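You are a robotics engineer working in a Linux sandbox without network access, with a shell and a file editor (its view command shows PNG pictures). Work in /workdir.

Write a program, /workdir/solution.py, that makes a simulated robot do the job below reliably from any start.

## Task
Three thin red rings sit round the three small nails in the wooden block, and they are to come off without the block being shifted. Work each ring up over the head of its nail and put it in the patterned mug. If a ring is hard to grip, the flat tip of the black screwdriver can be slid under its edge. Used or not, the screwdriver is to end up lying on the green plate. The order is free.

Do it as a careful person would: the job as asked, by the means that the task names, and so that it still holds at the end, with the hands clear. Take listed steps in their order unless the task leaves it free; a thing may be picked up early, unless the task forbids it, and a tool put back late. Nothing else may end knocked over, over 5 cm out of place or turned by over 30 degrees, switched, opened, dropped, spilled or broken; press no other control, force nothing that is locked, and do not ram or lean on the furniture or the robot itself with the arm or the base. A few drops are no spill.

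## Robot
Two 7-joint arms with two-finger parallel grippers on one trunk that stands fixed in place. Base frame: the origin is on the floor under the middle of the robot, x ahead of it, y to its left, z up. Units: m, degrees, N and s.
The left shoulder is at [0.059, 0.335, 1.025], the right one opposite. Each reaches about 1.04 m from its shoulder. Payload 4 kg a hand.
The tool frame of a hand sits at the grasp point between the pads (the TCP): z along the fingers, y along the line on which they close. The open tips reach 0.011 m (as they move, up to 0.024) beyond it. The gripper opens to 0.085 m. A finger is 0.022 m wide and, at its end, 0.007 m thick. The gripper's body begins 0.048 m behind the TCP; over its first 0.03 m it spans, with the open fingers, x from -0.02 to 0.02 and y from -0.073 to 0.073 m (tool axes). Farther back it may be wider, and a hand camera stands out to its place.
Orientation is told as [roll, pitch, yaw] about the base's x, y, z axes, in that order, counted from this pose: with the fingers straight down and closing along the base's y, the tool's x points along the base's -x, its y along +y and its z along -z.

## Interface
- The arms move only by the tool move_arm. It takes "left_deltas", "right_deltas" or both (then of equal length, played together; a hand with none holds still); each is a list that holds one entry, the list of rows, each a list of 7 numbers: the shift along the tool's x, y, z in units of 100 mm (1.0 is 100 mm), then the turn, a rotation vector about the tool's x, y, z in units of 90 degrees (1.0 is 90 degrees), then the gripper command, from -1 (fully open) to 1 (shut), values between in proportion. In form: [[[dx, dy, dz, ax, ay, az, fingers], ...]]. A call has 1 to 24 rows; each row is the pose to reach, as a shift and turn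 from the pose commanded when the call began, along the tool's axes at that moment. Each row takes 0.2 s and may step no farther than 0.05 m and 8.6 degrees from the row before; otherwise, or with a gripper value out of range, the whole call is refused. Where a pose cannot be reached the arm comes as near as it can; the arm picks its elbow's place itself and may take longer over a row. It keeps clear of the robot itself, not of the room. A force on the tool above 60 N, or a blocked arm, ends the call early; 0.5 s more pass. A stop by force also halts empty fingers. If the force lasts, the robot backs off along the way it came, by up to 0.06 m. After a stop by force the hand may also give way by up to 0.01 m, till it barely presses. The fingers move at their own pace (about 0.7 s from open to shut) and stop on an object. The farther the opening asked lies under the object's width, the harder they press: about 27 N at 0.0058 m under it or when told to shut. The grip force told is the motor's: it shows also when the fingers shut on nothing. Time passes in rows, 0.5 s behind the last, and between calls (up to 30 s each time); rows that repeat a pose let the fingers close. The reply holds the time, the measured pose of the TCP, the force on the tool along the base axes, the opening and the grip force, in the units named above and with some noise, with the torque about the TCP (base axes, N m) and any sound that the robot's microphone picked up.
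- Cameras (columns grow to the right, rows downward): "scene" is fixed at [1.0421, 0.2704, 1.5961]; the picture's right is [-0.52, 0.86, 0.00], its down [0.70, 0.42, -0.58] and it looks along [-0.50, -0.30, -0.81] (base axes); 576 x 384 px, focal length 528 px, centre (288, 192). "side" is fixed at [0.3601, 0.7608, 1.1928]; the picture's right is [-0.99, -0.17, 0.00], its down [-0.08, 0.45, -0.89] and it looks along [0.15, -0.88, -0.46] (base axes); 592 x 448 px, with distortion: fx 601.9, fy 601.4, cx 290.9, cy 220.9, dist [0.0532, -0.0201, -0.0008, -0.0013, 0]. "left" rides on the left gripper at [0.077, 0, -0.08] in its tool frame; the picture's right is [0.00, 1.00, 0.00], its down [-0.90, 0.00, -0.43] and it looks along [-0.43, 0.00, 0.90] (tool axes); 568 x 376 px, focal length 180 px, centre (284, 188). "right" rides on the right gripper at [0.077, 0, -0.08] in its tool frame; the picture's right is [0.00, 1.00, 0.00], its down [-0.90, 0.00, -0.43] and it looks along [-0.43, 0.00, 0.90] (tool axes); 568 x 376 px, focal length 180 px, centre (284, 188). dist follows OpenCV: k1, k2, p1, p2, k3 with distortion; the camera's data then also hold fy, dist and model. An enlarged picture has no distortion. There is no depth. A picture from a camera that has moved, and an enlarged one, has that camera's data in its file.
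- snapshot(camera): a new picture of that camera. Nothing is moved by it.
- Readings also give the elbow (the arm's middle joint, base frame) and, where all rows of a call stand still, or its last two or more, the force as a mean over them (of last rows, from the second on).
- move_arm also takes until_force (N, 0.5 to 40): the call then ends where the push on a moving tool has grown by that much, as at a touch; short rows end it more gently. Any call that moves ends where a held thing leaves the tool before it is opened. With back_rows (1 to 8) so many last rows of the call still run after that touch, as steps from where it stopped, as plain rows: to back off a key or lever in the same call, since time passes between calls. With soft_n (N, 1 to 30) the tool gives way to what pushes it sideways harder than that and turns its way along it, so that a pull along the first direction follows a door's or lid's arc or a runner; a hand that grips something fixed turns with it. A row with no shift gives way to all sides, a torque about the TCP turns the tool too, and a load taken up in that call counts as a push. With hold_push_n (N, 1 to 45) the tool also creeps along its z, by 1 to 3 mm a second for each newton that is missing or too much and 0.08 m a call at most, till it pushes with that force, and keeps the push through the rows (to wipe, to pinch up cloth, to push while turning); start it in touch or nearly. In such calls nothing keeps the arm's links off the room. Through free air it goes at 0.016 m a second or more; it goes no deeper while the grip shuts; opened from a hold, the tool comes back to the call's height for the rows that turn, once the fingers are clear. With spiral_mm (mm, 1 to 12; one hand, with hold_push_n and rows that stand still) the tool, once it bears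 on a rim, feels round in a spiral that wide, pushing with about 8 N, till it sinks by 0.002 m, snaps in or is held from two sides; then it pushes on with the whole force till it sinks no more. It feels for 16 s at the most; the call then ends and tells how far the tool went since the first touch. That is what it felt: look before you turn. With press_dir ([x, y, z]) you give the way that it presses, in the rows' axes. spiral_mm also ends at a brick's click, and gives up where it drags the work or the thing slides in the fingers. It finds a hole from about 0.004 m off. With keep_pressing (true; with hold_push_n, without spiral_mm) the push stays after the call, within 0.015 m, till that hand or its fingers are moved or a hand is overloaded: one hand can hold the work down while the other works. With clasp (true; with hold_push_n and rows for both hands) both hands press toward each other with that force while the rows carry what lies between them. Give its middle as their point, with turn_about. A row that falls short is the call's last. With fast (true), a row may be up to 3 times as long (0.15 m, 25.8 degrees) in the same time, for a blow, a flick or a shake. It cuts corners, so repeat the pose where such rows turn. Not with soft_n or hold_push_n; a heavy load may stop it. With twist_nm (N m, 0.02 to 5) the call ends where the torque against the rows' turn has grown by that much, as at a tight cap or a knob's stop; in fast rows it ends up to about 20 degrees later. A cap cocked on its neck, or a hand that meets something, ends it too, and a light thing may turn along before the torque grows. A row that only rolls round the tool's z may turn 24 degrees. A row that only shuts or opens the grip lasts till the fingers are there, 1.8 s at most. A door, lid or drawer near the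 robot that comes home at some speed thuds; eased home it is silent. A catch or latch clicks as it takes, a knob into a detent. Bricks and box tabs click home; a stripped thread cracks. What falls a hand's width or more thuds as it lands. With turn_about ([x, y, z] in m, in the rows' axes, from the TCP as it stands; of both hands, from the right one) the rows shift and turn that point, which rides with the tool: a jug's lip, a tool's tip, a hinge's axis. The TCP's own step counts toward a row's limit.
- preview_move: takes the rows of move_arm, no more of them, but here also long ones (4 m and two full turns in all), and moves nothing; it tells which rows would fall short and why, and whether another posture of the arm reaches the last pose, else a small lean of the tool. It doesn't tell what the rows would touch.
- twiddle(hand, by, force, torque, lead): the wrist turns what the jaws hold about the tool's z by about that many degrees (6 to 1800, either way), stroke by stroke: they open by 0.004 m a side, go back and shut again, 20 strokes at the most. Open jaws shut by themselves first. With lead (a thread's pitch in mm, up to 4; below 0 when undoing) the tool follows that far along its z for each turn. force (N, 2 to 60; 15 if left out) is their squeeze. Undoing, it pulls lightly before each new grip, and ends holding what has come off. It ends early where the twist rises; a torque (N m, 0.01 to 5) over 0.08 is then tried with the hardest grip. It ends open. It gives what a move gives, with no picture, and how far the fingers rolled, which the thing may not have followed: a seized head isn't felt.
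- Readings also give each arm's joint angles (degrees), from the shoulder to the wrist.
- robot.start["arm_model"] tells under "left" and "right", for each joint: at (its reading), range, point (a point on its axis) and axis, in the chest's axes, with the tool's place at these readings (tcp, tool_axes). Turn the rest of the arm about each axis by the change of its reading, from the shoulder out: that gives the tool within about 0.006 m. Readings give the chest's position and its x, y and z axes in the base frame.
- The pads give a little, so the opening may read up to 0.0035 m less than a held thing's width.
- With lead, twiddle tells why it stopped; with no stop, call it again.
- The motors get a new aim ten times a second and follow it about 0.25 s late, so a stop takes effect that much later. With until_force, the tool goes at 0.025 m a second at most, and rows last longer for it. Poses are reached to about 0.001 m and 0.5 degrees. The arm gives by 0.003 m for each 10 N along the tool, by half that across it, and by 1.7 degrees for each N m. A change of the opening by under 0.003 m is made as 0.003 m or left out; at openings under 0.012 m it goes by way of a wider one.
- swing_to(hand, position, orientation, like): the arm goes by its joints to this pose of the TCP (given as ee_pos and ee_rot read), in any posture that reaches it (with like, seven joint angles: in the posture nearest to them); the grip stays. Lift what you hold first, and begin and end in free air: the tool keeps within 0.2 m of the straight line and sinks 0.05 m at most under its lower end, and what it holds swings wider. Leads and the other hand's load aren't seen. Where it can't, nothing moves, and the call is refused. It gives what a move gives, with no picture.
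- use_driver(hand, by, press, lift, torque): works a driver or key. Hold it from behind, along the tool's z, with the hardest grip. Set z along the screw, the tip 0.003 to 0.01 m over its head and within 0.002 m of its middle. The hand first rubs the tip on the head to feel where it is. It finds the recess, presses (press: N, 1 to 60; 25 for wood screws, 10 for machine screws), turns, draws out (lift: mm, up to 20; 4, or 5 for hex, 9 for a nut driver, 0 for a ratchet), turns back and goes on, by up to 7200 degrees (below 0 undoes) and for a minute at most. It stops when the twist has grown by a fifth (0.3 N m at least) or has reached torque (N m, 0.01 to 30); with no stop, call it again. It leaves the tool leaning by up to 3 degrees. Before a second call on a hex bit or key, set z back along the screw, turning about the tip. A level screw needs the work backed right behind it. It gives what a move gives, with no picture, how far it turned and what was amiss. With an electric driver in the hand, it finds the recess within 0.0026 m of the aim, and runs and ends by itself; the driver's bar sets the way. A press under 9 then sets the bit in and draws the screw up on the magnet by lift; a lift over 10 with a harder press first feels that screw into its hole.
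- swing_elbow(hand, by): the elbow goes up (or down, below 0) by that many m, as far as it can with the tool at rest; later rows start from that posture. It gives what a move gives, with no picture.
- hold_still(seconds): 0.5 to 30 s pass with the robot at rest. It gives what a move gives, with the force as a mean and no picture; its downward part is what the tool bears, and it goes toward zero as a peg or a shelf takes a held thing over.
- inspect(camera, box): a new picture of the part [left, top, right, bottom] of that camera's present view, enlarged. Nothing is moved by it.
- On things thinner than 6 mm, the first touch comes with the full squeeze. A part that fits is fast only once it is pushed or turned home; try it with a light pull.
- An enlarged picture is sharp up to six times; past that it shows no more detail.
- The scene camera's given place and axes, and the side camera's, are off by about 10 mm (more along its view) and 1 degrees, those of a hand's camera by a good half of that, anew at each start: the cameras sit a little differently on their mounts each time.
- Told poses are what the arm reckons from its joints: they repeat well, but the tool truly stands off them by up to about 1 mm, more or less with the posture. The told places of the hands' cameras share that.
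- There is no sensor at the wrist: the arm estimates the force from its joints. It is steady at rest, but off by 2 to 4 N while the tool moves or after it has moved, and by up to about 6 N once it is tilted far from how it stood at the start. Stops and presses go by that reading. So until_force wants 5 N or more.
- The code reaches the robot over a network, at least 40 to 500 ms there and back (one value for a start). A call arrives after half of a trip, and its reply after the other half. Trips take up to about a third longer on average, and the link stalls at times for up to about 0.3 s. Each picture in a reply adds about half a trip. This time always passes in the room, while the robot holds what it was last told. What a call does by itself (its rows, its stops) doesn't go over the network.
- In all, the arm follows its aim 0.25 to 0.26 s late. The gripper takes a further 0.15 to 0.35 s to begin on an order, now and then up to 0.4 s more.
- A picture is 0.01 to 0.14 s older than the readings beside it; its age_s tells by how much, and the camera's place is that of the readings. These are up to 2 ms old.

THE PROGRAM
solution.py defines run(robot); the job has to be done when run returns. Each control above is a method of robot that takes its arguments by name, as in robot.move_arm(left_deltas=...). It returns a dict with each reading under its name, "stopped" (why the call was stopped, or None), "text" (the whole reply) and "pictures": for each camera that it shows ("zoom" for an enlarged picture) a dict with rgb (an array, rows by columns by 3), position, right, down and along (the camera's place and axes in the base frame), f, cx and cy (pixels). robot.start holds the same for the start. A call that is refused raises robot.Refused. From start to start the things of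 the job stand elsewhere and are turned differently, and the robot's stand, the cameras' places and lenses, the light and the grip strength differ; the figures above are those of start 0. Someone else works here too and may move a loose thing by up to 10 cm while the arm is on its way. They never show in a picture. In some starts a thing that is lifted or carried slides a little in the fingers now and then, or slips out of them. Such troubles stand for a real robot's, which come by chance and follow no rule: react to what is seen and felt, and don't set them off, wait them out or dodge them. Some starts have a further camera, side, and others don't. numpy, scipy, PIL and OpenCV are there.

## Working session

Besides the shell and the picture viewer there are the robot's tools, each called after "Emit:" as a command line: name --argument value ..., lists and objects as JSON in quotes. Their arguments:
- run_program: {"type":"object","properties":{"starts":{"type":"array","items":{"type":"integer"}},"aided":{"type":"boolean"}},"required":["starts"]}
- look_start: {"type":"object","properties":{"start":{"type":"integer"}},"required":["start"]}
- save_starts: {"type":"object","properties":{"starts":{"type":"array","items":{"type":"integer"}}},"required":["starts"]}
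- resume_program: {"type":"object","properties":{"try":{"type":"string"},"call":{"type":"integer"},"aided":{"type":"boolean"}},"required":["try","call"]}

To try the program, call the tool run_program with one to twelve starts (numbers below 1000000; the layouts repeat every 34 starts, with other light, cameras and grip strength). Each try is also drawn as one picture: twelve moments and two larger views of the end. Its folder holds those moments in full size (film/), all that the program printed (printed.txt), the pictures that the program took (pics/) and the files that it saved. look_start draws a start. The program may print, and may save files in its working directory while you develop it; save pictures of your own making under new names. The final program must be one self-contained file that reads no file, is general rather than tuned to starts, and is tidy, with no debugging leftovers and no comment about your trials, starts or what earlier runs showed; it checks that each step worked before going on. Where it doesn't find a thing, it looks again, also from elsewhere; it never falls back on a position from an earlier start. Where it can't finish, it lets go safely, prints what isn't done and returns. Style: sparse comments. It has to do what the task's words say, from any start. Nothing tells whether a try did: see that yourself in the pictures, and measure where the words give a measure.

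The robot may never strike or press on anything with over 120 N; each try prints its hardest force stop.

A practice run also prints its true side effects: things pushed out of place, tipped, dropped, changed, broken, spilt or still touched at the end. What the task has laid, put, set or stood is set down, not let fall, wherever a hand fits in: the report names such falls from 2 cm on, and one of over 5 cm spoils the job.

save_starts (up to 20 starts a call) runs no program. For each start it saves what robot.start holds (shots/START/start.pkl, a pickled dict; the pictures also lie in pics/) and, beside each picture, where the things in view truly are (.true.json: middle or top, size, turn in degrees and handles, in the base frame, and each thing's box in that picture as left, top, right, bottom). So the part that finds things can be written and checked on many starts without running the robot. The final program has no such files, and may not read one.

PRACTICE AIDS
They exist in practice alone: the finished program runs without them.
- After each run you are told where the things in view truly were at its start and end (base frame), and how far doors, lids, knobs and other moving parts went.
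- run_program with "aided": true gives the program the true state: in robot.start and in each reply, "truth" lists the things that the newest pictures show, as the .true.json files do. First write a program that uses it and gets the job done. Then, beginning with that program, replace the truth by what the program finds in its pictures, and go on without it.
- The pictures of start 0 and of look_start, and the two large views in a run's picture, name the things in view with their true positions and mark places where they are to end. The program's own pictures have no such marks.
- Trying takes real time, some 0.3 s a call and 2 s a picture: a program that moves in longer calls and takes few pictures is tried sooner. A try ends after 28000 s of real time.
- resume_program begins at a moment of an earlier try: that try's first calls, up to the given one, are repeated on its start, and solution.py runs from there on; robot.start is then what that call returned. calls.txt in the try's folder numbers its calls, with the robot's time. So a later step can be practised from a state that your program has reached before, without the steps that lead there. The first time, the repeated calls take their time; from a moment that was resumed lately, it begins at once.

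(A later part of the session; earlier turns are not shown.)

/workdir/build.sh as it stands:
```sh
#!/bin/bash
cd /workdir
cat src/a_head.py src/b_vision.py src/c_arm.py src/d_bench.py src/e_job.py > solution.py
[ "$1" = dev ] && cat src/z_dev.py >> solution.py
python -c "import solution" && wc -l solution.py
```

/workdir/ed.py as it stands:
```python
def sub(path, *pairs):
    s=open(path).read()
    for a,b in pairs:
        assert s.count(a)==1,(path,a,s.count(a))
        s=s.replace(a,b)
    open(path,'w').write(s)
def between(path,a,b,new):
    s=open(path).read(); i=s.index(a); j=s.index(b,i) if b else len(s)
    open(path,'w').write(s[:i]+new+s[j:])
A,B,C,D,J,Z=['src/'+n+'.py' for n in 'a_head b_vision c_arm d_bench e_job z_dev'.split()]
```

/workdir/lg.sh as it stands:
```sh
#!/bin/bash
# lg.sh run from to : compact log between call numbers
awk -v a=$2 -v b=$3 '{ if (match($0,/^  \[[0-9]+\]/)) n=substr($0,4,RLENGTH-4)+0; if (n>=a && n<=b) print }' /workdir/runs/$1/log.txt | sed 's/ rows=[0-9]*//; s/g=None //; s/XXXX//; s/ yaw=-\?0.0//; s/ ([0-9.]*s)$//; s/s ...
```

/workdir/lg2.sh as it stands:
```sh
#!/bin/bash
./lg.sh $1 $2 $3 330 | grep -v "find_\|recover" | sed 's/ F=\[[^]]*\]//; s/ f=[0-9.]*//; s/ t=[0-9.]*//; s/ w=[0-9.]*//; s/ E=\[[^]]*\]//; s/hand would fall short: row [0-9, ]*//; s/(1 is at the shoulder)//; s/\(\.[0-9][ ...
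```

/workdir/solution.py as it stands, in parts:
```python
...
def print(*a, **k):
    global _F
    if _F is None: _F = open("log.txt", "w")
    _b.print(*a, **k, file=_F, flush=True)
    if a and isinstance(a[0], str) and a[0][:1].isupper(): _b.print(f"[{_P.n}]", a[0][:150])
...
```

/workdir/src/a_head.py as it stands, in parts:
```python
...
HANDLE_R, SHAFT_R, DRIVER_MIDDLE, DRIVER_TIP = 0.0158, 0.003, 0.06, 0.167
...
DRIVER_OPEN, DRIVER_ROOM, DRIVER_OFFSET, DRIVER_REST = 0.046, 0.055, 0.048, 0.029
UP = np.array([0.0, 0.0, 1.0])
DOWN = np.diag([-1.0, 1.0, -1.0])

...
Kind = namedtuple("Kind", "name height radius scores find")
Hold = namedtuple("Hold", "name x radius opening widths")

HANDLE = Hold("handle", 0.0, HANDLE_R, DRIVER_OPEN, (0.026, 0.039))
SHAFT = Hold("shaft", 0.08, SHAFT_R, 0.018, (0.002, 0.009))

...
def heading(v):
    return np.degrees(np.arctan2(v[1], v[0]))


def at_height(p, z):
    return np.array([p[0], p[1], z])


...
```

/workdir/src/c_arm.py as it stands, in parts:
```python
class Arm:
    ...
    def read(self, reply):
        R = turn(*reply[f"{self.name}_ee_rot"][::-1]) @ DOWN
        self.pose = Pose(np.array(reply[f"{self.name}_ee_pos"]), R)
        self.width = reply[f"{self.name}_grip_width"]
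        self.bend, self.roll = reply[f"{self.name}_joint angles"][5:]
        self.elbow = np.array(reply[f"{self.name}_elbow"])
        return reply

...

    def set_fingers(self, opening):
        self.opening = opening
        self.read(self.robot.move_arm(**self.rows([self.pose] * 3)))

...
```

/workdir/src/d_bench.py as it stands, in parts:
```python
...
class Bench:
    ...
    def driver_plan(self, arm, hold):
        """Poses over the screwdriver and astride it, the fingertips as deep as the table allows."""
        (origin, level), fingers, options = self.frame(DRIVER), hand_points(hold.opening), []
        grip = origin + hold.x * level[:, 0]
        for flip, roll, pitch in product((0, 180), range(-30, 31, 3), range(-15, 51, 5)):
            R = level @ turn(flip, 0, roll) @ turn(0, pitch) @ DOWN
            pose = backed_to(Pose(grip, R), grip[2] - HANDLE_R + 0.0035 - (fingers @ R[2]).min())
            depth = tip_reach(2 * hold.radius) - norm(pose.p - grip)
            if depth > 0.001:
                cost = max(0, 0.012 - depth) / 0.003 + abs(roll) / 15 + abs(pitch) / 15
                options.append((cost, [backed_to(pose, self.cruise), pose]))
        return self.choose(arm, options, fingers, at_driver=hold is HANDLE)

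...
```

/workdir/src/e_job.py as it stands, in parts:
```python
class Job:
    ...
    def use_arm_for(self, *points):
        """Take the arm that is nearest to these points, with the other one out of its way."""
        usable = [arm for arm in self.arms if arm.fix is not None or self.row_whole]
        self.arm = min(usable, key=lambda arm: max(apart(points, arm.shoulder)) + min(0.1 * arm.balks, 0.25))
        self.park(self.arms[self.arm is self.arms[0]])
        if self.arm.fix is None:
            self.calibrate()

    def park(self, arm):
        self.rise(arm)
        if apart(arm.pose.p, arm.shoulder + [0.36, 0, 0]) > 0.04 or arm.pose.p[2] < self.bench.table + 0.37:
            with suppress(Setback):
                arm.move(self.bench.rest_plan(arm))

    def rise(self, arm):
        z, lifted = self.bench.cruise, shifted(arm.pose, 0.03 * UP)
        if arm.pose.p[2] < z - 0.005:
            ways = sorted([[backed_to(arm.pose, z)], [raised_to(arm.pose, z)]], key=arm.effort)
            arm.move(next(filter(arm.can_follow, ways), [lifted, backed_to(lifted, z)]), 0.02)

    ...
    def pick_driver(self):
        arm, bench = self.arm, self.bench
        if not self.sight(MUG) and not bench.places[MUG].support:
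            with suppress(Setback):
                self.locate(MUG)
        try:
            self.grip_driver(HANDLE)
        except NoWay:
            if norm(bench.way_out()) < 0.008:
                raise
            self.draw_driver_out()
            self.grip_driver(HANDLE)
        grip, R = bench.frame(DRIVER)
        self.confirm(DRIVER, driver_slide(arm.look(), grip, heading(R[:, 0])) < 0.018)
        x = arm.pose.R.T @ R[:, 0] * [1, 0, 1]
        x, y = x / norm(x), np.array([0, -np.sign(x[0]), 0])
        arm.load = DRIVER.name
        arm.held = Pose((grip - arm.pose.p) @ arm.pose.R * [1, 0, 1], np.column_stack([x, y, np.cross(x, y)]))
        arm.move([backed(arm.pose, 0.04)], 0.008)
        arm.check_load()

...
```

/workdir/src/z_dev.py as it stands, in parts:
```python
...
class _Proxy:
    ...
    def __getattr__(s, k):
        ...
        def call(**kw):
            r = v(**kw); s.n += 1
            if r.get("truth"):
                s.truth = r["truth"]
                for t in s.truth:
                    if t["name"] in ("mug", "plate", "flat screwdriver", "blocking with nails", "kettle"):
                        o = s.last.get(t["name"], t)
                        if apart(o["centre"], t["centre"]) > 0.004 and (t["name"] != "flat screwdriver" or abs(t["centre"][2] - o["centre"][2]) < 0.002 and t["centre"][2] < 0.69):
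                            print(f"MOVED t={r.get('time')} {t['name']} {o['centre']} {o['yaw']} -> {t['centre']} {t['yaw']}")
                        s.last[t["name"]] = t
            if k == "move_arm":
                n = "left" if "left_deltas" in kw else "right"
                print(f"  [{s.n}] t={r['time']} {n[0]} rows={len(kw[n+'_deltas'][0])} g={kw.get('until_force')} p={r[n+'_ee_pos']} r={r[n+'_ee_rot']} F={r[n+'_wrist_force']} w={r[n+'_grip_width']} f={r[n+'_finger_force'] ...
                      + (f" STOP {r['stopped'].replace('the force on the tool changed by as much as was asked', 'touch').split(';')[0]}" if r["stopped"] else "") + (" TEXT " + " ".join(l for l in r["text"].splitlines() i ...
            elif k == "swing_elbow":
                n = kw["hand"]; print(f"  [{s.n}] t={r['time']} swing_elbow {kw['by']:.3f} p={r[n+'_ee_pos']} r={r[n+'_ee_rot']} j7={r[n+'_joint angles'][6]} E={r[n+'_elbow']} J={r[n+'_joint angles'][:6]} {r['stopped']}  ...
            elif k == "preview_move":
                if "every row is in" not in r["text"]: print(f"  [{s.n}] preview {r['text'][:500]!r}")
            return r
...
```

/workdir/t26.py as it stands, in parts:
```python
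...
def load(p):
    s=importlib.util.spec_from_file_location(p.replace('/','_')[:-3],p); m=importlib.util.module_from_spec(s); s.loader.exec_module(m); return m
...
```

```bash
cd /workdir; python - <<'E'
import glob,re,pickle,numpy as np
n=0
for f in sorted(glob.glob('shots/*/start.pkl'),key=lambda f:int(f.split('/')[1])):
    st=pickle.load(open(f,'rb')); n+=1
    for a in ('left','right'):
        j=st[a+'_joint angles']
        if j[1]<0 or abs(j[0])>60 or abs(j[2])>70 or abs(j[4])>70 or j[5]<30: print(f.split('/')[1],a,j,st[a+'_ee_pos'],st[a+'_elbow'])
print(n)
st=pickle.load(open('shots/0/start.pkl','rb'))
for a in ('left','right'): print(st['arm_model'][a])
E
grep -l swing_to runs/*/solution.py | head; for r in 036_start1058 047_start4; do grep -n "J=" runs/$r/log.txt | sed 's/ t=[0-9.]*//; s/ rows.*p=/ /; s/ F=.*j7/ j7/; s/ E=\[[^]]*\]//' | awk 'NR%6==0' | cut -c1-150; done
```

```text
5 left [-36.2, 43.2, -88.7, 86.8, 43.2, 91.4, 129.2] [0.4769, 0.2602, 1.0386] [0.282, 0.5068, 1.3361]
11 left [-29.4, 36.0, -75.7, 80.9, 34.7, 89.2, 136.2] [0.4892, 0.2366, 1.0582] [0.266, 0.458, 1.369]
13 right [-33.5, 48.7, -73.4, 84.9, 46.7, 81.2, 138.5] [0.5443, -0.3005, 0.9539] [0.3149, -0.5111, 1.307]
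14 left [-36.1, 32.7, -73.5, 88.3, 31.5, 82.6, 141.0] [0.4726, 0.2681, 1.035] [0.2339, 0.4689, 1.3819]
22 right [-35.8, 38.7, -77.6, 92.4, 38.4, 80.3, 133.9] [0.4762, -0.2626, 0.9985] [0.2641, -0.4902, 1.3569]
27 left [135.2, -45.8, 81.2, 91.3, 45.4, 95.4, 127.4] [0.4659, 0.2814, 1.0471] [0.2789, 0.5319, 1.3221]
29 right [-33.1, 37.1, -74.8, 89.7, 36.1, 81.1, 135.5] [0.4816, -0.2522, 1.01] [0.2632, -0.474, 1.3639]
37 left [-27.7, 40.8, -77.3, 84.8, 39.7, 85.7, 130.7] [0.4948, 0.2239, 1.0188] [0.294, 0.4649, 1.3481]
40 left [-39.2, 41.2, -70.8, 92.4, 40.0, 75.5, 142.3] [0.5045, 0.3191, 0.9617] [0.265, 0.51, 1.345]
42 left [-34.8, 31.5, -72.9, 84.6, 30.1, 85.7, 142.2] [0.4758, 0.2638, 1.0572] [0.2309, 0.461, 1.387]
43 left [-44.9, 32.3, -79.9, 91.1, 31.9, 83.6, 142.8] [0.4541, 0.2988, 1.0429] [0.2081, 0.493, 1.384]
54 right [-37.6, 38.9, -80.8, 91.2, 38.7, 83.2, 134.0] [0.473, -0.2676, 1.0141] [0.2591, -0.4969, 1.3561]
55 right [-46.6, 37.9, -87.8, 92.3, 37.9, 86.8, 136.9] [0.4513, -0.3029, 1.038] [0.2261, -0.5221, 1.3611]
64 left [-45.7, 33.0, -79.6, 93.9, 32.9, 81.1, 142.2] [0.4512, 0.3029, 1.026] [0.2092, 0.498, 1.3809]
65 left [-34.9, 33.9, -71.8, 91.2, 32.7, 78.9, 139.6] [0.4744, 0.265, 1.0112] [0.243, 0.4701, 1.3772]
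66 right [-38.1, 38.1, -79.3, 92.4, 37.9, 81.4, 135.0] [0.4713, -0.2716, 1.0074] [0.254, -0.495, 1.36]
174 left [60.7, 37.5, 35.4, 54.9, -20.7, 92.7, 147.7] [0.4548, -0.0666, 1.0602] [0.193, 0.107, 1.356]
74
{'at': [-9.61, 16.55, -22.2, 90.7, 6.45, 73.95, 166.24], 'range': [[-175.0, 175.0], [-126.0, 126.0], [-175.0, 175.0], [2.0, 145.0], [-175.0, 175.0], [-117.0, 117.0], [-175.0, 175.0]], 'point': [[0.06, 0.33, -0.1284], [0.0591, 0.3353, 0.0], [0.1171, 0.3516, 0.2017], [0.1749, 0.3554, 0.404], [0.3684, 0.3023, 0.3473], [0.4674, 0.2783, 0.3182], [0.4676, 0.2781, 0.1507]], 'axis': [[0.0, 0.0, -1.0], [-0.1669, 0.986, 0.0], [0.2808, 0.0475, 0.9586], [0.2026, 0.9733, -0.1076], [0.9347, -0.2249, -0.2753], [0.2341, 0.9722, 0.0003], [0.0012, 0.0, -1.0]], 'slides': [False, False, False, False, False, False, False], 'tcp': [0.4677, 0.2781, 0.0087], 'tool_axes': [[-1.0, -0.0038, -0.0012], [-0.0038, 1.0, 0.0], [0.0012, 0.0, -1.0]]}
{'at': [2.3, 33.67, -38.16, 72.16, 20.24, 80.71, 141.1], 'range': [[-175.0, 175.0], [-126.0, 126.0], [-175.0, 175.0], [2.0, 145.0], [-175.0, 175.0], [-117.0, 117.0], [-175.0, 175.0]], 'point': [[0.06, -0.33, -0.1284], [0.0602, -0.3354, 0.0], [0.177, -0.3371, 0.1751], [0.2901, -0.3275, 0.3524], [0.4468, -0.1935, 0.3212], [0.5281, -0.1277, 0.3042], [0.528, -0.1273, 0.1368]], 'axis': [[0.0, 0.0, 1.0], [-0.0401, 0.9992, 0.0], [-0.5539, -0.0223, -0.8323], [-0.5454, 0.765, 0.3426], [-0.7685, -0.6195, 0.16], [-0.6275, 0.7786, 0.0011], [-0.0004, -0.0017, 1.0]], 'slides': [False, False, False, False, False, False, False], 'tcp': [0.5281, -0.1271, -0.0053], 'tool_axes': [[-1.0, 0.0006, -0.0004], [0.0006, 1.0, 0.0017], [0.0004, 0.0017, -1.0]]}
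18:  [21] r [0.217, -0.3052, 0.9279] r=[0.0, 0.3, -179.8] j7=-2.7 J=[-7.7, -11.7, -12.9, 140.7, -3.3, 50.5]
35:  [36] r [0.2489, -0.316, 0.6857] r=[3.9, 40.1, -99.9] j7=142.0 J=[-76.8, 73.8, -29.1, 143.8, -3.2, -4.7]
45:  [43] swing_elbow 0.300 p=[0.2953, -0.3199, 0.9282] r=[0.1, 0.2, -19.9] j7=-4.2 J=[98.8, 8.4, 107.6, 132.9, 169.5, -50.3] None time: 63.3
62:  [59] r [0.2565, -0.4037, 0.6902] r=[11.3, 34.3, -96.4] j7=-5.7 J=[92.1, -64.5, 155.2, 139.6, 157.4, -5.5]
83:  [76] r [0.2705, -0.4385, 0.9284] r=[0.0, 0.4, -79.7] j7=-40.1 J=[75.5, 4.7, 111.0, 132.6, 173.9, -49.6]
93:  [86] r [0.2563, -0.402, 0.6893] r=[10.6, 29.9, -96.2] j7=-6.0 J=[94.0, -63.8, 153.4, 142.9, 155.6, 1.8]
239:  [206] r [0.619, -0.5272, 0.9261] r=[13.4, 7.9, -119.0] j7=-91.4 J=[152.6, -34.4, 176.6, 83.7, 173.6, -48.0]
319:  [280] r [0.621, -0.5252, 0.9277] r=[13.9, 8.0, -119.2] j7=-92.0 J=[152.8, -34.2, 176.4, 84.0, 173.7, -47.5]
400:  [355] r [0.6208, -0.5251, 0.9278] r=[13.9, 8.0, -119.3] j7=-92.2 J=[152.7, -34.2, 176.3, 84.0, 173.8, -47.5]
480:  [429] r [0.6214, -0.5249, 0.9285] r=[14.2, 8.0, -118.8] j7=-91.7 J=[152.6, -34.1, 176.1, 84.2, 173.8, -47.1]
560:  [503] r [0.6206, -0.5247, 0.9288] r=[13.7, 8.0, -119.4] j7=-92.4 J=[152.8, -34.2, 176.4, 83.8, 173.9, -47.9]
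640:  [577] r [0.6214, -0.5254, 0.9277] r=[14.2, 8.0, -118.8] j7=-91.7 J=[152.5, -34.1, 176.1, 84.2, 173.9, -47.1]
720:  [651] r [0.6213, -0.5242, 0.9279] r=[13.8, 8.0, -118.9] j7=-92.0 J=[152.7, -34.3, 176.1, 83.7, 174.0, -47.8]
800:  [725] r [0.6212, -0.5242, 0.9288] r=[14.2, 8.0, -119.3] j7=-92.4 J=[152.8, -33.9, 176.3, 84.3, 174.0, -47.0]
880:  [799] r [0.6213, -0.5249, 0.9279] r=[13.9, 8.0, -119.0] j7=-92.1 J=[152.6, -34.2, 176.1, 83.9, 174.0, -47.6]
960:  [873] r [0.6211, -0.5253, 0.9277] r=[13.9, 8.0, -119.0] j7=-92.1 J=[152.5, -34.2, 176.0, 83.9, 174.0, -47.6]
1062:  [968] r [0.3488, -0.2791, 0.9271] r=[-2.6, 15.4, -100.5] j7=-82.8 J=[140.9, -8.9, 148.2, 126.0, 165.6, -49.1]
1171:  [1079] r [0.322, -0.2632, 0.9282] r=[-12.2, 10.4, -141.1] j7=-121.3 J=[139.1, -4.8, 145.8, 130.2, 162.4, -48.9]
1196:  [1105] r [0.2313, -0.467, 0.825] r=[3.2, 20.1, -102.0] j7=-22.4 J=[104.9, -23.6, 168.3, 137.6, 161.8, -34.5]
1209:  [1116] r [0.2474, -0.4206, 0.6869] r=[3.2, 19.7, -100.1] j7=-9.9 J=[105.6, -57.4, 156.5, 144.9, 147.3, 8.1]
1230:  [1135] r [0.2307, -0.4764, 0.8258] r=[11.3, 21.0, -77.9] j7=42.7 J=[-17.9, 40.8, 65.8, 134.4, 129.6, -66.5]
1240:  [1145] r [0.2466, -0.4199, 0.6866] r=[3.4, 20.0, -98.2] j7=63.8 J=[-53.7, 53.1, -2.7, 143.6, 71.4, -15.4]
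1252:  [1156] r [0.3228, -0.6602, 0.7] r=[0.2, 19.8, -14.7] j7=170.2 J=[-67.8, 64.7, -40.5, 92.0, 50.7, 64.8]
18:  [21] r [0.2108, -0.308, 0.9278] r=[0.1, 0.4, 180.0] j7=7.4 J=[-29.4, -14.5, -28.0, 141.1, -8.5, 51.6]
39:  [35] r [0.2137, -0.4074, 0.8565] r=[-5.5, 16.5, -126.1] j7=175.1 J=[-175.2, -36.0, -90.9, 143.4, -46.0, 65.9]
66:  [67] r [0.3063, -0.3309, 0.8647] r=[-3.2, 7.7, 159.3] j7=76.3 J=[-128.2, -66.4, -59.8, 142.7, -60.7, 89.0]
82:  [81] swing_elbow 0.300 p=[0.404, -0.6041, 0.9262] r=[0.4, 0.0, 79.7] j7=-8.0 J=[-175.5, -57.2, -87.2, 96.4, -56.7, 89.0] None time: 89.7
104:  [97] r [0.3752, -0.6275, 0.9295] r=[-0.1, 0.4, 80.0] j7=-64.5 J=[-54.8, 24.7, -16.2, 99.0, 8.3, 57.1]
119:  [110] r [0.2381, -0.3777, 0.7449] r=[-0.2, 45.1, -102.7] j7=151.2 J=[-83.6, 58.4, -26.4, 134.1, -11.9, 27.3]
129:  [118] r [0.3998, -0.6896, 0.8245] r=[-0.4, 44.7, 149.7] j7=89.1 J=[-103.1, 66.8, -69.9, 134.3, -39.7, -45.7]
144:  [131] r [0.4, -0.6914, 0.8246] r=[0.2, 44.6, 150.1] j7=7.7 J=[-69.4, 39.0, -13.8, 135.1, 23.2, -34.7]
166:  [151] r [0.3614, -0.4307, 0.7766] r=[0.3, 0.0, -169.9] j7=-7.4 J=[-35.5, 33.8, -22.9, 129.8, 35.8, 22.3]
175:  [159] r [0.3617, -0.4297, 0.8246] r=[0.2, 0.2, -169.9] j7=0.0 J=[-42.4, 27.4, -31.5, 127.4, 27.6, 31.6]
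194:  [175] r [0.5634, -0.4708, 0.8236] r=[-0.3, 0.1, -99.9] j7=84.2 J=[-25.7, 43.9, -16.7, 87.2, 14.7, 51.4]
202:  [183] r [0.5614, -0.4709, 0.6818] r=[0.0, 0.1, -99.6] j7=81.1 J=[-23.5, 57.8, -12.6, 90.3, 19.1, 34.1]
214:  [195] r [0.6999, -0.4866, 0.7334] r=[-0.1, 0.0, -50.2] j7=130.2 J=[-23.3, 68.9, -26.1, 52.2, 27.3, 63.9]
223:  [204] r [0.3603, -0.3496, 0.8242] r=[-0.2, -0.4, -39.8] j7=113.5 J=[-28.5, 26.1, -32.4, 130.3, 29.0, 30.2]
233:  [213] r [0.3591, -0.35, 0.7777] r=[-0.2, -0.2, -39.9] j7=105.9 J=[-20.9, 32.6, -22.8, 132.8, 37.5, 20.6]
252:  [229] r [0.3952, -0.3791, 0.9269] r=[-0.2, 0.2, -40.0] j7=131.1 J=[-43.2, 18.5, -43.8, 114.7, 16.0, 53.1]
261:  [238] r [0.451, -0.3906, 0.682] r=[-0.1, 0.3, -169.8] j7=15.4 J=[-10.1, 49.7, -1.4, 116.7, 4.1, 13.4]
271:  [248] r [0.7013, -0.4869, 0.7763] r=[-0.1, -0.2, 59.9] j7=-92.3 J=[-3.2, 64.4, 29.1, 52.8, -28.3, 68.3]
280:  [257] r [0.7009, -0.4881, 0.8246] r=[0.0, 0.2, 59.9] j7=-93.5 J=[-3.3, 61.3, 29.7, 50.2, -26.7, 73.9]
289:  [266] r [0.3607, -0.2703, 0.7708] r=[0.3, 0.2, 90.1] j7=-74.3 J=[22.7, 32.1, 15.5, 132.6, -26.3, 18.4]
302:  [278] r [0.7007, -0.4874, 0.7337] r=[0.3, 0.0, 60.1] j7=-91.7 J=[-3.4, 67.9, 28.4, 53.2, -29.2, 65.0]
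316:  [292] r [0.4408, -0.6662, 0.9284] r=[0.3, 0.3, 40.2] j7=-77.3 J=[-16.8, 37.1, 41.9, 84.8, -25.4, 68.2]
```

```bash
cd /workdir; ./lg.sh 047_start12 96 200 170 | sed 's/ t=[0-9.]*//; s/hand would fall short: row//; s/, /,/g; s/ j7=.*J=.*\] STOP/ STOP/; s/ j7=.*//' | grep -v "find_mug\|find_plate\|vantage\|^locate\|^recover" | cut -c1-130
```

```text
  [96] r g=8 p=[0.5247,-0.0284,0.7146] r=[12.0,-0.2,-43.0] F=[-0.9,-0.2,0.6] w=0.0461 f=0.1
  [97] r g=8 p=[0.5295,-0.0247,0.6979] r=[12.2,0.2,-43.1] F=[1.4,-0.5,4.1] w=0.0464 f=0.7
  [98] r g=6 p=[0.529,-0.025,0.698] r=[12.2,0.1,-43.0] F=[1.1,-1.0,3.3] w=0.0461 f=0.2
  [99] r g=6 p=[0.5286,-0.0241,0.6979] r=[12.2,-0.1,-43.3] F=[1.6,-0.1,4.2] w=0.0461 f=1.0
  [100] r p=[0.5265,-0.025,0.699] r=[11.6,0.3,-42.7] F=[0.2,0.4,1.4] w=0.0461 f=0.2
  [101] r p=[0.5275,-0.0251,0.6994] r=[11.7,0.3,-42.7] F=[0.6,0.2,0.7] w=0.0 f=28.9
Setback: the handle is not between the fingers.
  [102] r p=[0.5275,-0.0252,0.6995] r=[11.7,0.3,-42.7] F=[0.5,0.3,0.9] w=0.0081 f=0.0
  [104] r p=[0.5274,-0.0249,0.8228] r=[11.7,0.3,-42.7] F=[0.1,0.1,0.8] w=0.0081 f=0.0
  [106] r p=[0.5647,-0.0493,0.9278] r=[0.1,-0.1,-40.0] F=[0.6,1.2,1.0] w=0.0081 f=0.0
  [107] find_driver s=0.02 -> None
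  [108] find_driver s=0.13 -> None
  [111] find_driver s=0.04 -> None
  [112] find_driver s=0.04 -> None
  [113] find_driver s=0.04 -> None
  [115] r p=[0.4872,-0.0722,0.9262] r=[0.1,-0.2,-40.0] F=[1.5,1.3,0.5] w=0.0081 f=0.1
  [116] find_driver s=0.02 -> None
  [117] find_driver s=0.13 -> None
  [120] find_driver s=0.04 -> None
  [121] find_driver s=0.04 -> None
  [122] find_driver s=0.04 -> None
  [124] r p=[0.6594,-0.071,0.9278] r=[-0.2,-0.1,-140.1] F=[-0.3,0.7,1.8] w=0.0081 f=0.0
  [125] find_driver s=0.02 -> None
  [126] find_driver s=0.13 -> None
  [129] find_driver s=0.04 -> [0.5095 0.0285 0.6726] yaw=129.0 gr=0.0 sup=0.60 ERR [-0.8 -6.2]
pick_driver []
grip_driver ['handle']
  [132] r p=[0.6592,-0.0715,0.9273] r=[-0.2,-0.2,-140.1] F=[-0.1,0.9,1.5] w=0.0461 f=0.1
draw_driver_out []
grip_driver ['shaft']
  [133] r p=[0.6592,-0.0715,0.9273] r=[-0.2,-0.2,-140.1] F=[-0.2,0.9,1.5] w=0.018 f=0.0
  driver_plan: [0.4543 0.0845 0.6899] stance [130.  15.  19.]
  [135] r p=[0.4165,0.0371,0.8231] r=[-24.1,-4.4,130.9] F=[0.0,0.3,0.2] w=0.018 f=0.1
  [136] find_block s=0.02 -> [0.5731 0.0776 0.7458] yaw=135.6 gr=-1.8 sup=0.65 ERR [ 0.1 -0.4]
  [137] find_block s=0.13 -> None
  [138] find_driver s=0.02 -> None
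  [139] find_driver s=0.13 -> None
  [141] r p=[0.4871,0.0674,0.9265] r=[-0.1,-0.1,120.3] F=[0.6,0.1,1.4] w=0.018 f=0.2
  [142] find_driver s=0.02 -> [0.5115 0.0355 0.6726] yaw=131.0 gr=0.0 sup=0.61 ERR [1.2 0.8]
  [143] find_driver s=0.13 -> [0.5085 0.0325 0.6726] yaw=129.5 gr=0.0 sup=0.58 ERR [-1.8 -2.2]
  driver_plan: [0.4535 0.0862 0.6909] stance [134.  16.  27.]
  [145] r p=[0.4128,0.0158,0.8238] r=[-30.1,-8.4,135.9] F=[1.0,-0.1,1.0] w=0.018 f=0.1
  [146] find_block s=0.02 -> [0.5732 0.0771 0.7458] yaw=135.7 gr=-1.8 sup=0.57 ERR [ 0.2 -0.9]
  [147] find_block s=0.13 -> None
  [148] find_driver s=0.02 -> None
  [149] find_driver s=0.13 -> None
  driver_plan: [0.4535 0.0862 0.6909] stance [134.  16.  27.]
  [151] r p=[0.4139,0.0149,0.824] r=[-30.6,-8.7,135.9] F=[0.9,0.4,0.9] w=0.018 f=0.1
  [152] r g=8 p=[0.4415,0.0672,0.7268] r=[-30.6,-8.7,136.0] F=[0.3,0.0,0.9] w=0.018 f=0.1
  [153] r g=8 p=[0.4514,0.0828,0.6974] r=[-30.0,-8.5,135.9] F=[0.7,-0.8,1.5] w=0.018 f=0.0
  [154] r g=6 p=[0.4539,0.0866,0.6902] r=[-30.5,-8.7,136.0] F=[0.1,-0.5,1.9] w=0.018 f=0.1
MOVED flat screwdriver [0.471,0.08,0.673] 131.0 -> [0.474,0.083,0.674] 128.0
  [155] r p=[0.4541,0.0862,0.6904] r=[-30.5,-8.7,136.5] F=[-1.0,0.0,1.1] w=0.0052 f=33.6
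MOVED flat screwdriver [0.474,0.083,0.674] 128.0 -> [0.462,0.07,0.673] 129.0
  [156] r g=8 p=[0.4353,0.0669,0.6904] r=[-30.5,-8.7,136.5] F=[-0.2,-0.7,0.9] w=0.0 f=28.7
Setback: the right arm stopped:  9 : the held thing left the tool; the commanded pose is now the measured one.
  [157] r p=[0.4353,0.0671,0.6904] r=[-30.5,-8.7,136.5] F=[-0.3,-0.7,0.9] w=0.0081 f=0.1
  [159] r p=[0.435,0.0672,0.8225] r=[-30.5,-8.7,136.5] F=[1.2,-0.6,1.3] w=0.0081 f=0.0
  [161] r p=[0.4763,0.0637,0.9271] r=[0.1,0.1,139.8] F=[-0.3,0.5,1.2] w=0.0081 f=0.0
  [162] find_driver s=0.02 -> [0.4995 0.0235 0.6726] yaw=130.0 gr=0.0 sup=0.72 ERR [-0.2  0.1]
  [166] r p=[0.7193,-0.1028,0.9277] r=[-0.4,8.0,-179.9] F=[0.2,0.2,1.0] w=0.0081 f=0.0
pick_driver []
grip_driver ['handle']
  [169] r p=[0.7188,-0.1041,0.9259] r=[-0.4,8.0,-180.0] F=[0.3,0.0,1.5] w=0.0461 f=0.1
  driver_plan: [0.494  0.0189 0.6914] stance [130.  16.  13.]
  [171] r p=[0.4552,-0.0147,0.8245] r=[-21.1,0.4,130.0] F=[0.7,-0.3,0.4] w=0.0461 f=0.1
  [172] find_block s=0.02 -> [0.5725 0.0775 0.7458] yaw=135.6 gr=-1.8 sup=0.75 ERR [-0.5 -0.5]
  [173] find_driver s=0.02 -> [0.4995 0.0285 0.6726] yaw=133.0 gr=0.0 sup=0.64 ERR [-0.2  5.1]
  [174] find_driver s=0.13 -> [0.4975 0.0265 0.6726] yaw=131.5 gr=0.0 sup=0.68 ERR [-2.2  3.1]
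  driver_plan: [0.4943 0.0236 0.6914] stance [133.  15.  14.]
  [176] r p=[0.4574,-0.0113,0.8243] r=[-20.8,0.1,133.1] F=[0.0,0.1,0.4] w=0.0461 f=0.1
  [177] r g=8 p=[0.4862,0.0173,0.7166] r=[-20.7,-0.4,133.1] F=[-0.5,-0.4,0.6] w=0.0461 f=0.1
  [178] r g=8 p=[0.4925,0.0219,0.6987] r=[-21.3,-0.1,133.1] F=[0.0,-0.2,1.0] w=0.0461 f=0.0
  [179] r g=6 p=[0.4937,0.0243,0.6902] r=[-20.8,0.1,133.1] F=[1.3,0.9,0.5] w=0.0461 f=0.1
  [180] r p=[0.4938,0.0242,0.6906] r=[-20.9,0.1,133.1] F=[1.3,1.0,0.7] w=0.0339 f=35.6
  [181] driver_slide 0.0226
Setback: the screwdriver is no longer where it was.
  [182] r p=[0.4938,0.0242,0.6905] r=[-20.9,0.1,133.1] F=[1.3,0.9,0.5] w=0.042 f=0.1
  [184] r p=[0.4941,0.0242,0.8246] r=[-20.9,0.1,133.1] F=[0.2,0.6,0.6] w=0.042 f=0.1
  [186] r p=[0.4652,0.057,0.9261] r=[-0.1,0.3,139.7] F=[0.2,0.3,0.7] w=0.042 f=0.0
  [187] find_driver s=0.02 -> [0.5035 0.0265 0.6726] yaw=134.0 gr=0.0 sup=0.70 ERR [1.6 0.4]
  [188] find_driver s=0.13 -> [0.5035 0.0255 0.6726] yaw=134.0 gr=0.0 sup=0.74 ERR [ 1.6 -0.6]
pick_driver []
grip_driver ['handle']
  [192] r p=[0.4651,0.0572,0.9261] r=[-0.1,0.2,139.7] F=[0.1,-0.1,1.2] w=0.0461 f=0.1
  driver_plan: [0.4972 0.0204 0.6924] stance [-46.  17.  17.]
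  [194] r p=[0.4562,-0.0106,0.8361] r=[19.8,7.2,-64.9] F=[0.6,0.4,2.0] w=0.0461 f=0.1
  [195] r p=[0.4545,-0.0207,0.8232] r=[24.3,0.0,-45.7] F=[0.5,-0.5,1.7] w=0.0461 f=0.0
  [196] find_block s=0.02 -> None
  [197] find_block s=0.13 -> None
  [198] find_driver s=0.02 -> [0.5035 0.0245 0.6726] yaw=136.0 gr=0.0 sup=0.65 ERR [ 1.6 -1.6]
  [199] find_driver s=0.13 -> [0.5025 0.0255 0.6726] yaw=135.5 gr=0.0 sup=0.61 ERR [ 0.6 -0.6]
  driver_plan: [0.4985 0.0193 0.6914] stance [-44.  15.  15.]
```

```bash
cd /workdir; for r in 047_start8:102 047_start11:115 047_start12:181; do n=${r#*:}; d=${r%:*}; ./lg.sh $d $((n-9)) $n 150 | sed 's/ t=[0-9.]*//; s/, /,/g; s/ j7=.*//' | grep "driver\| w=0.03"; grep -c . runs/$d/calls.txt; ls runs/$d/pics | grep zoom -v | grep "right.png" | tr '\n' ' '; echo; done; ./lg.sh 047_start27 96 102 170 | sed 's/ t=[0-9.]*//; s/, /,/g; s/ j7=.*//'
```

```text
  [95] find_driver s=0.02 -> [0.4116 0.0277 0.674 ] yaw=-46.5 gr=0.0 sup=0.77 ERR [ 5.  -3.8]
  driver_plan: [0.4093 0.0254 0.6892] stance [-46.   9.   8.]
  [101] r p=[0.4099,0.0252,0.6885] r=[12.1,0.0,-46.4] F=[0.3,-0.5,-0.5] w=0.034 f=27.9
  [102] driver_slide 0.0228
Setback: the screwdriver is no longer where it was.
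255
000_right.png 002_right.png 042_right.png 055_right.png 059_right.png 119_right.png 147_right.png 
  [108] find_driver s=0.02 -> [ 0.5557 -0.0296  0.673 ] yaw=-35.5 gr=0.0 sup=0.75 ERR [ 2.5 -2.1]
  driver_plan: [ 0.5515 -0.0355  0.6918] stance [-36.  12.  17.]
  [114] r p=[0.5511,-0.0349,0.6908] r=[21.2,-0.2,-35.7] F=[-0.6,0.6,1.6] w=0.0336 f=23.8
  [115] driver_slide 0.0213
Setback: the screwdriver is no longer where it was.
288
000_right.png 002_right.png 045_right.png 060_right.png 063_right.png 110_right.png 136_right.png 161_right.png 
  [173] find_driver s=0.02 -> [0.4995 0.0285 0.6726] yaw=133.0 gr=0.0 sup=0.64 ERR [-0.2  5.1]
  [174] find_driver s=0.13 -> [0.4975 0.0265 0.6726] yaw=131.5 gr=0.0 sup=0.68 ERR [-2.2  3.1]
  driver_plan: [0.4943 0.0236 0.6914] stance [133.  15.  14.]
  [180] r p=[0.4938,0.0242,0.6906] r=[-20.9,0.1,133.1] F=[1.3,1.0,0.7] w=0.0339 f=35.6
  [181] driver_slide 0.0226
Setback: the screwdriver is no longer where it was.
332
000_right.png 002_right.png 041_right.png 054_right.png 057_right.png 130_right.png 140_right.png 150_right.png 211_right.png 238_right.png 
  [97] r p=[0.4829,-0.0305,0.8256] r=[24.1,0.2,-46.3] F=[-1.2,-0.6,0.6] w=0.0183 f=0.0
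  [98] r g=8 p=[0.5169,0.0014,0.7208] r=[23.9,-0.1,-46.5] F=[-1.4,-0.8,-0.3] w=0.0183 f=0.0
  [99] r g=8 p=[0.5248,0.0083,0.6981] r=[24.0,-0.1,-46.5] F=[-1.6,-0.7,0.3] w=0.0183 f=0.0
  [100] r g=6 p=[0.527,0.0104,0.6903] r=[24.0,-0.1,-46.5] F=[-1.7,-0.6,-0.1] w=0.0183 f=0.1
  [101] r p=[0.5269,0.0105,0.6925] r=[24.1,0.0,-46.5] F=[-2.0,-0.7,3.3] w=0.0 f=21.0
Setback: the shaft is not between the fingers.
recover []
MOVED flat screwdriver [0.523,0.031,0.673] -42.0 -> [0.519,0.028,0.673] -37.0
  [102] r p=[0.5268,0.0104,0.6924] r=[24.1,0.2,-46.5] F=[-1.1,-0.7,0.2] w=0.0081 f=0.0
```

```bash
cd /workdir; grep -h driver_slide runs/0[34]*/log.txt | awk '{print $3}' | sort -n | tr '\n' ' '; python - <<'E'
from PIL import Image
fs=['runs/047_start8/pics/119_right.png','runs/047_start11/pics/136_right.png','runs/047_start12/pics/211_right.png','runs/047_start8/pics/147_right.png']
W=Image.new('RGB',(1136,752))
for i,f in enumerate(fs): W.paste(Image.open(f).convert('RGB'),((i%2)*568,(i//2)*376))
W.save('/tmp/m.png')
E
```

```text
0.0000 0.0000 0.0000 0.0000 0.0020 0.0020 0.0020 0.0020 0.0020 0.0020 0.0020 0.0028 0.0028 0.0028 0.0028 0.0028 0.0028 0.0040 0.0040 0.0040 0.0045 0.0045 0.0045 0.0045 0.0045 0.0060 0.0063 0.0063 0.0072 0.0072 0.0072 0.0082 0.0082 0.0085 0.0100 0.0102 0.0102 0.0113 0.0113 0.0128 0.0141 0.0156 0.0213 0.0226 0.0228 0.0228 0.0242 0.0267 0.0330 0.0349 0.0354 0.0425 
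```

View /tmp/m.png

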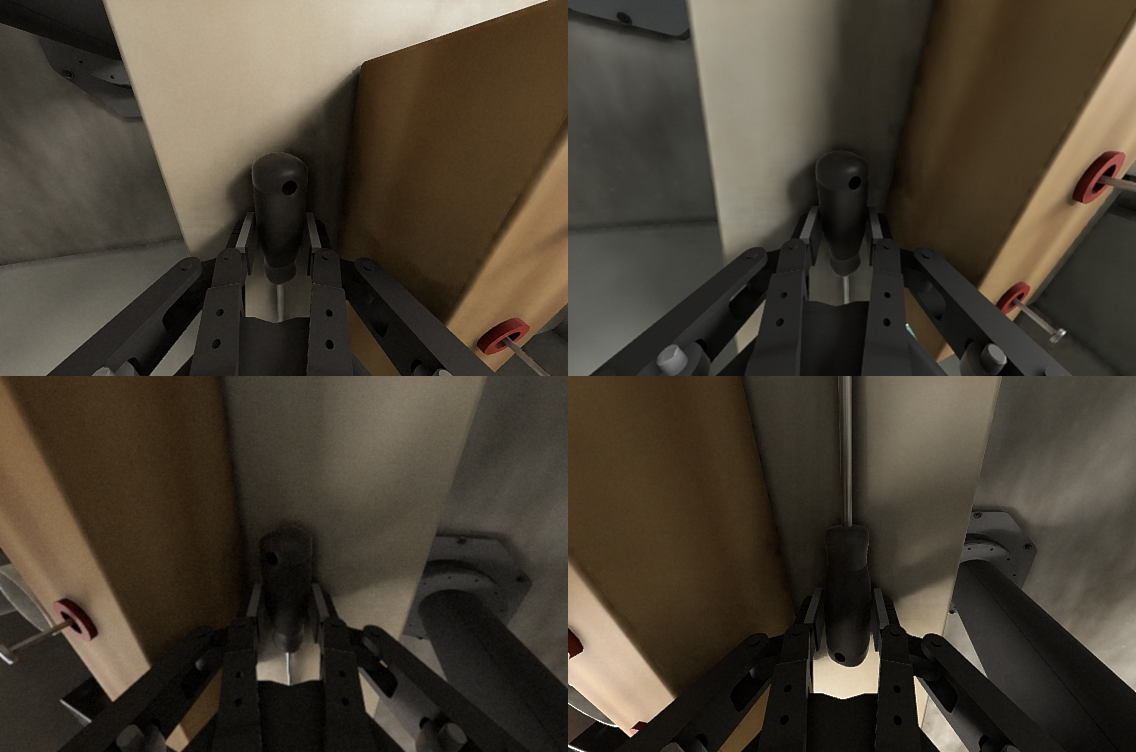

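```bash
cd /workdir; for f in runs/0[34]*/log.txt; do awk -v f=$f '/MOVED.*screwdriver/{m=$0} /driver_plan/{p=$0} /driver_slide/{ if ($3>0.014) {print f, $0; print "     ",p; print "     ",m} }' $f; done | cut -c1-130
```

```text
runs/031_start97/log.txt   [38] driver_slide 0.0141
        driver_plan: [ 0.4657 -0.1126  0.6871] stance [134.   4.   4.] (0.2s)
      
runs/033_start1028/log.txt   [39] driver_slide 0.0354
        driver_plan: [ 0.4346 -0.0095  0.6869] stance [-46.   4.   4.] (0.3s)
      
runs/034_start1039/log.txt   [38] driver_slide 0.0156
        driver_plan: [ 0.5397 -0.1617  0.684 ] stance [-48.   0.   0.] (0.2s)
      
runs/036_start1058/log.txt   [61] driver_slide 0.0267
        driver_plan: [ 0.257  -0.4042  0.6903] stance [-100.   15.   33.] (0.3s)
      MOVED t=40.0 flat screwdriver [0.241, -0.368, 0.673] -102.0 -> [0.251, -0.455, 0.673] -101.0
runs/036_start1058/log.txt   [87] driver_slide 0.0228
        driver_plan: [ 0.2556 -0.4024  0.6905] stance [-99.  14.  28.] (0.4s)
      MOVED t=40.0 flat screwdriver [0.241, -0.368, 0.673] -102.0 -> [0.251, -0.455, 0.673] -101.0
runs/036_start1058/log.txt   [1115] driver_slide 0.0330
        driver_plan: [ 0.2471 -0.4207  0.6875] stance [-100.    7.   19.] (0.5s)
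      MOVED t=40.0 flat screwdriver [0.241, -0.368, 0.673] -102.0 -> [0.251, -0.455, 0.673] -101.0
runs/036_start1160/log.txt   [75] driver_slide 0.0242
        driver_plan: [ 0.2667 -0.396   0.6925] stance [-99.  18.  32.] (0.3s)
      MOVED t=51.4 flat screwdriver [0.241, -0.368, 0.673] -102.0 -> [0.26, -0.444, 0.673] -102.0
runs/040_start1398/log.txt   [38] driver_slide 0.0349
        driver_plan: [ 0.2514 -0.3185  0.6841] stance [-102.   10.   44.] (0.4s)
      
runs/045_start2084/log.txt   [39] driver_slide 0.0425
        driver_plan: [ 0.4721 -0.0113  0.6905] stance [-39.  13.  16.] (0.6s)
      
runs/047_start11/log.txt   [115] driver_slide 0.0213
        driver_plan: [ 0.5515 -0.0355  0.6918] stance [-36.  12.  17.] (0.4s)
      MOVED t=95.4 flat screwdriver [0.534, 0.004, 0.673] -34.0 -> [0.603, -0.061, 0.673] -34.0
runs/047_start12/log.txt   [181] driver_slide 0.0226
        driver_plan: [0.4943 0.0236 0.6914] stance [133.  15.  14.] (0.4s)
      MOVED t=214.2 flat screwdriver [0.474, 0.083, 0.674] 128.0 -> [0.462, 0.07, 0.673] 129.0
runs/047_start8/log.txt   [102] driver_slide 0.0228
        driver_plan: [0.4093 0.0254 0.6892] stance [-46.   9.   8.] (0.2s)
      MOVED t=91.3 flat screwdriver [0.469, 0.008, 0.673] -45.0 -> [0.449, -0.011, 0.673] -45.0
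```

```bash
cd /workdir; python - <<'E'
from ed import *
sub(A,
('"name x radius opening widths")','"name x radius opening floor widths")'),
('DRIVER_OPEN, (0.026, 0.039))','DRIVER_OPEN, 0.0035, (0.026, 0.039))'),
('Hold("shaft", 0.08, SHAFT_R, 0.018, (0.002, 0.009))','Hold("shaft", 0.077, SHAFT_R, 0.018, 0.001, (0.002, 0.009))'),
('UP = np.array([0.0, 0.0, 1.0])\n','PLAIN_POSTURE = [0, 5, 0, 105, 0, 70, 0]\nUP = np.array([0.0, 0.0, 1.0])\n'))
sub(D,("grip[2] - HANDLE_R + 0.0035 -","grip[2] - HANDLE_R + hold.floor -"))
sub(C,
('''        self.bend, self.roll = reply[f"{self.name}_joint angles"][5:]
''','''        joints = reply[f"{self.name}_joint angles"]
        self.winding, self.bend, self.roll = np.abs(joints[:5:2]).max(), joints[5], joints[6]
'''),
('''    def set_fingers(self''','''    def swing_plain(self, p):
        self.read(self.robot.swing_to(hand=self.name, position=p.tolist(), orientation=[0, 0, 180],
                                      like=PLAIN_POSTURE))

    def set_fingers(self'''))
sub(J,
('''        self.park(self.arms[self.arm is self.arms[0]])
''','''        self.park(self.arms[self.arm is self.arms[0]])
        self.unwind()
'''),
('''    def rise(self, arm):''','''    def unwind(self):
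        """High over the table, swing back to the plain posture if a joint has wound toward its end stop."""
        arm, table = self.arm, self.bench.table
        if arm.winding > 100:
            self.park(arm)
            if arm.pose.p[2] > table + 0.3:
                with suppress(self.robot.Refused):
                    arm.swing_plain(at_height(arm.shoulder + [0.36, 0, 0], table + 0.385))

    def rise(self, arm):'''),
("heading(R[:, 0])) < 0.018)","heading(R[:, 0])) < 0.028)"),
('''            self.rise(arm)

    def set_down''','''            self.rise(arm)
        self.unwind()

    def set_down'''))
sub(Z,('''            elif k == "swing_elbow":
                n = kw["hand"]; print(f"  [{s.n}] t={r['time']} swing_elbow {kw['by']:.3f}''','''            elif k in ("swing_elbow", "swing_to"):
                n = kw["hand"]; print(f"  [{s.n}] t={r['time']} {k} '''),
("            r = v(**kw); s.n += 1\n","""            try: r = v(**kw)
            except s._r.Refused as e:
                s.n += 1; print(f"Refused {k}: {e}"); raise
            s.n += 1
            if k == "swing_to": print(f"Swung {r[kw['hand']+'_joint angles']} {r['stopped']}")
"""))
E
./build.sh dev
```

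```text
1410 solution.py
```

Emit:
run_program --starts '[27,4]' --aided true

```text
start 27: the program ran to its end; ended at 239 s after 215 calls; force stops 0; side effects: none; picture: runs/048_start27/film.png
truly, at the start (base frame, m): hose washer middle [0.481, 0.17, 0.749], turned -135.0 degrees; mug middle [0.522, 0.356, 0.698], turned 68.0 degrees; hose washer middle [0.537, 0.113, 0.749], turned -135.0 degrees; hose washer middle [0.594, 0.057, 0.749], turned -90.0 degrees; flat screwdriver middle [0.457, -0.001, 0.673], turned -44.0 degrees; plate middle [0.788, -0.059, 0.669], turned 126.0 degrees; third nail middle [0.594, 0.057, 0.761], slid to 0.0 (shut 0.0, open 0.022); first nail middle [0.481, 0.17, 0.761], slid to 0.0 (shut 0.0, open 0.022); second nail middle [0.537, 0.113, 0.761], slid to 0.0 (shut 0.0, open 0.022); blocking with nails middle [0.537, 0.113, 0.702], turned -135.0 degrees; kettle lid middle [0.799, 0.451, 0.873], turned to -0.0 degrees (shut 0.0, open 82.0); kettle switch middle [0.689, 0.445, 0.696], turned to 0.0 degrees (shut 0.0, open 14.0)
truly, at the end (base frame, m): hose washer middle [0.513, 0.342, 0.666], turned -96.0 degrees; mug middle [0.52, 0.358, 0.698], turned 69.0 degrees; hose washer middle [0.513, 0.344, 0.669], turned -109.0 degrees; hose washer middle [0.514, 0.343, 0.673], turned -72.0 degrees; flat screwdriver middle [0.794, -0.045, 0.687], turned 90.0 degrees; plate middle [0.788, -0.059, 0.669], turned 126.0 degrees; first nail middle [0.481, 0.17, 0.761], slid to -0.0 (shut 0.0, open 0.022); second nail middle [0.537, 0.113, 0.761], slid to 0.0 (shut 0.0, open 0.022); blocking with nails middle [0.537, 0.113, 0.702], turned -135.0 degrees; third nail middle [0.594, 0.057, 0.761], slid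 to 0.0 (shut 0.0, open 0.022)
truly, parts that move: third nail slides from 0 (shut) to 22 (open) mm: 0 at the start, 0 to 0 on the way, 0 at the end; first nail slides from 0 (shut) to 22 (open) mm: 0 at the start, 0 to 0 on the way, -0 at the end; second nail slides from 0 (shut) to 22 (open) mm: 0 at the start, 0 to 0 on the way, 0 at the end; kettle lid turns from 0 (shut) to 82 (open) degrees: -0 at the start, -0 to -0 on the way, -0 at the end; kettle switch turns from 0 (shut) to 14 (open) degrees: 0 at the start, 0 to 0 on the way, 0 at the end; microwave time dial turns from 0 (shut) to 330 (open) degrees: -0 at the start, -0 to -0 on the way, -0 at the end
[55] MOVED t=39.1 flat screwdriver [0.457, -0.001, 0.673] -44.0 -> [0.524, -0.011, 0.673] -41.0
[58] Setback: the handle is not between the fingers.
[94] MOVED t=90.2 flat screwdriver [0.788, -0.045, 0.689] 91.0 -> [0.795, -0.045, 0.687] 91.0
[103] Swung [7.6, 8.3, 8.4, 98.1, -1.3, 73.7, 1.0] None

start 4: the program ran to its end; ended at 247 s after 190 calls; force stops 0; side effects: none; picture: runs/048_start4/film.png
truly, at the start (base frame, m): hose washer middle [0.36, -0.27, 0.749], turned 180.0 degrees; mug middle [0.715, -0.492, 0.698], turned -20.0 degrees; hose washer middle [0.36, -0.35, 0.749], turned 180.0 degrees; hose washer middle [0.36, -0.43, 0.749], turned -135.0 degrees; flat screwdriver middle [0.241, -0.368, 0.673], turned -102.0 degrees; plate middle [0.367, -0.672, 0.669], turned -84.0 degrees; kettle plug middle [0.56, -0.801, 1.16], turned 180.0 degrees; third nail middle [0.36, -0.43, 0.761], slid to 0.0 (shut 0.0, open 0.022); first nail middle [0.36, -0.27, 0.761], slid to 0.0 (shut 0.0, open 0.022); kettle cord middle [0.638, -0.689, 0.787]; second nail middle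 [0.36, -0.35, 0.761], slid to 0.0 (shut 0.0, open 0.022); blocking with nails middle [0.36, -0.35, 0.702], turned 180.0 degrees; microwave time dial middle [0.473, 0.126, 0.597], turned to -0.0 degrees (shut 0.0, open 330.0); plywood board middle [0.58, -0.45, 0.649], turned 180.0 degrees
truly, at the end (base frame, m): hose washer middle [0.7, -0.485, 0.672], turned 156.0 degrees; mug middle [0.715, -0.492, 0.698], turned -20.0 degrees; hose washer middle [0.7, -0.487, 0.668], turned 167.0 degrees; hose washer middle [0.688, -0.495, 0.666], turned -30.0 degrees; flat screwdriver middle [0.353, -0.664, 0.687], turned 149.0 degrees; plate middle [0.365, -0.672, 0.669], turned -85.0 degrees; second nail middle [0.36, -0.35, 0.761], slid to -0.0 (shut 0.0, open 0.022); first nail middle [0.36, -0.27, 0.761], slid to 0.0 (shut 0.0, open 0.022); third nail middle [0.36, -0.43, 0.761], slid to -0.0 (shut 0.0, open 0.022); blocking with nails middle [0.36, -0.35, 0.702], turned 180.0 degrees; soda cup middle [0.58, 0.525, 0.815], turned 180.0 degrees; takeout box middle [0.62, 0.31, 0.76], turned -90.0 degrees; kettle lid middle [0.784, -0.296, 0.873], turned to -0.0 degrees (shut 0.0, open 82.0)
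truly, parts that move: third nail slides from 0 (shut) to 22 (open) mm: 0 at the start, 0 to 0 on the way, -0 at the end; first nail slides from 0 (shut) to 22 (open) mm: 0 at the start, 0 to 0 on the way, 0 at the end; second nail slides from 0 (shut) to 22 (open) mm: 0 at the start, 0 to 0 on the way, -0 at the end; microwave time dial turns from 0 (shut) to 330 (open) degrees: -0 at the start, -0 to -0 on the way, -0 at the end; kettle lid turns from 0 (shut) to 82 (open) degrees: -0 at the start, -0 to -0 on the way, -0 at the end; kettle switch turns from 0 (shut) to 14 (open) degrees: 0 at the start, 0 to 0 on the way, 0 at the end
[80] Setback: the right arm stopped: stopped in row 18 (right hand): the held thing left the tool; the commanded pose is now the measured one.
[190] Not sure: a ring slipped and was not found again. It may have fallen into the mug.
```

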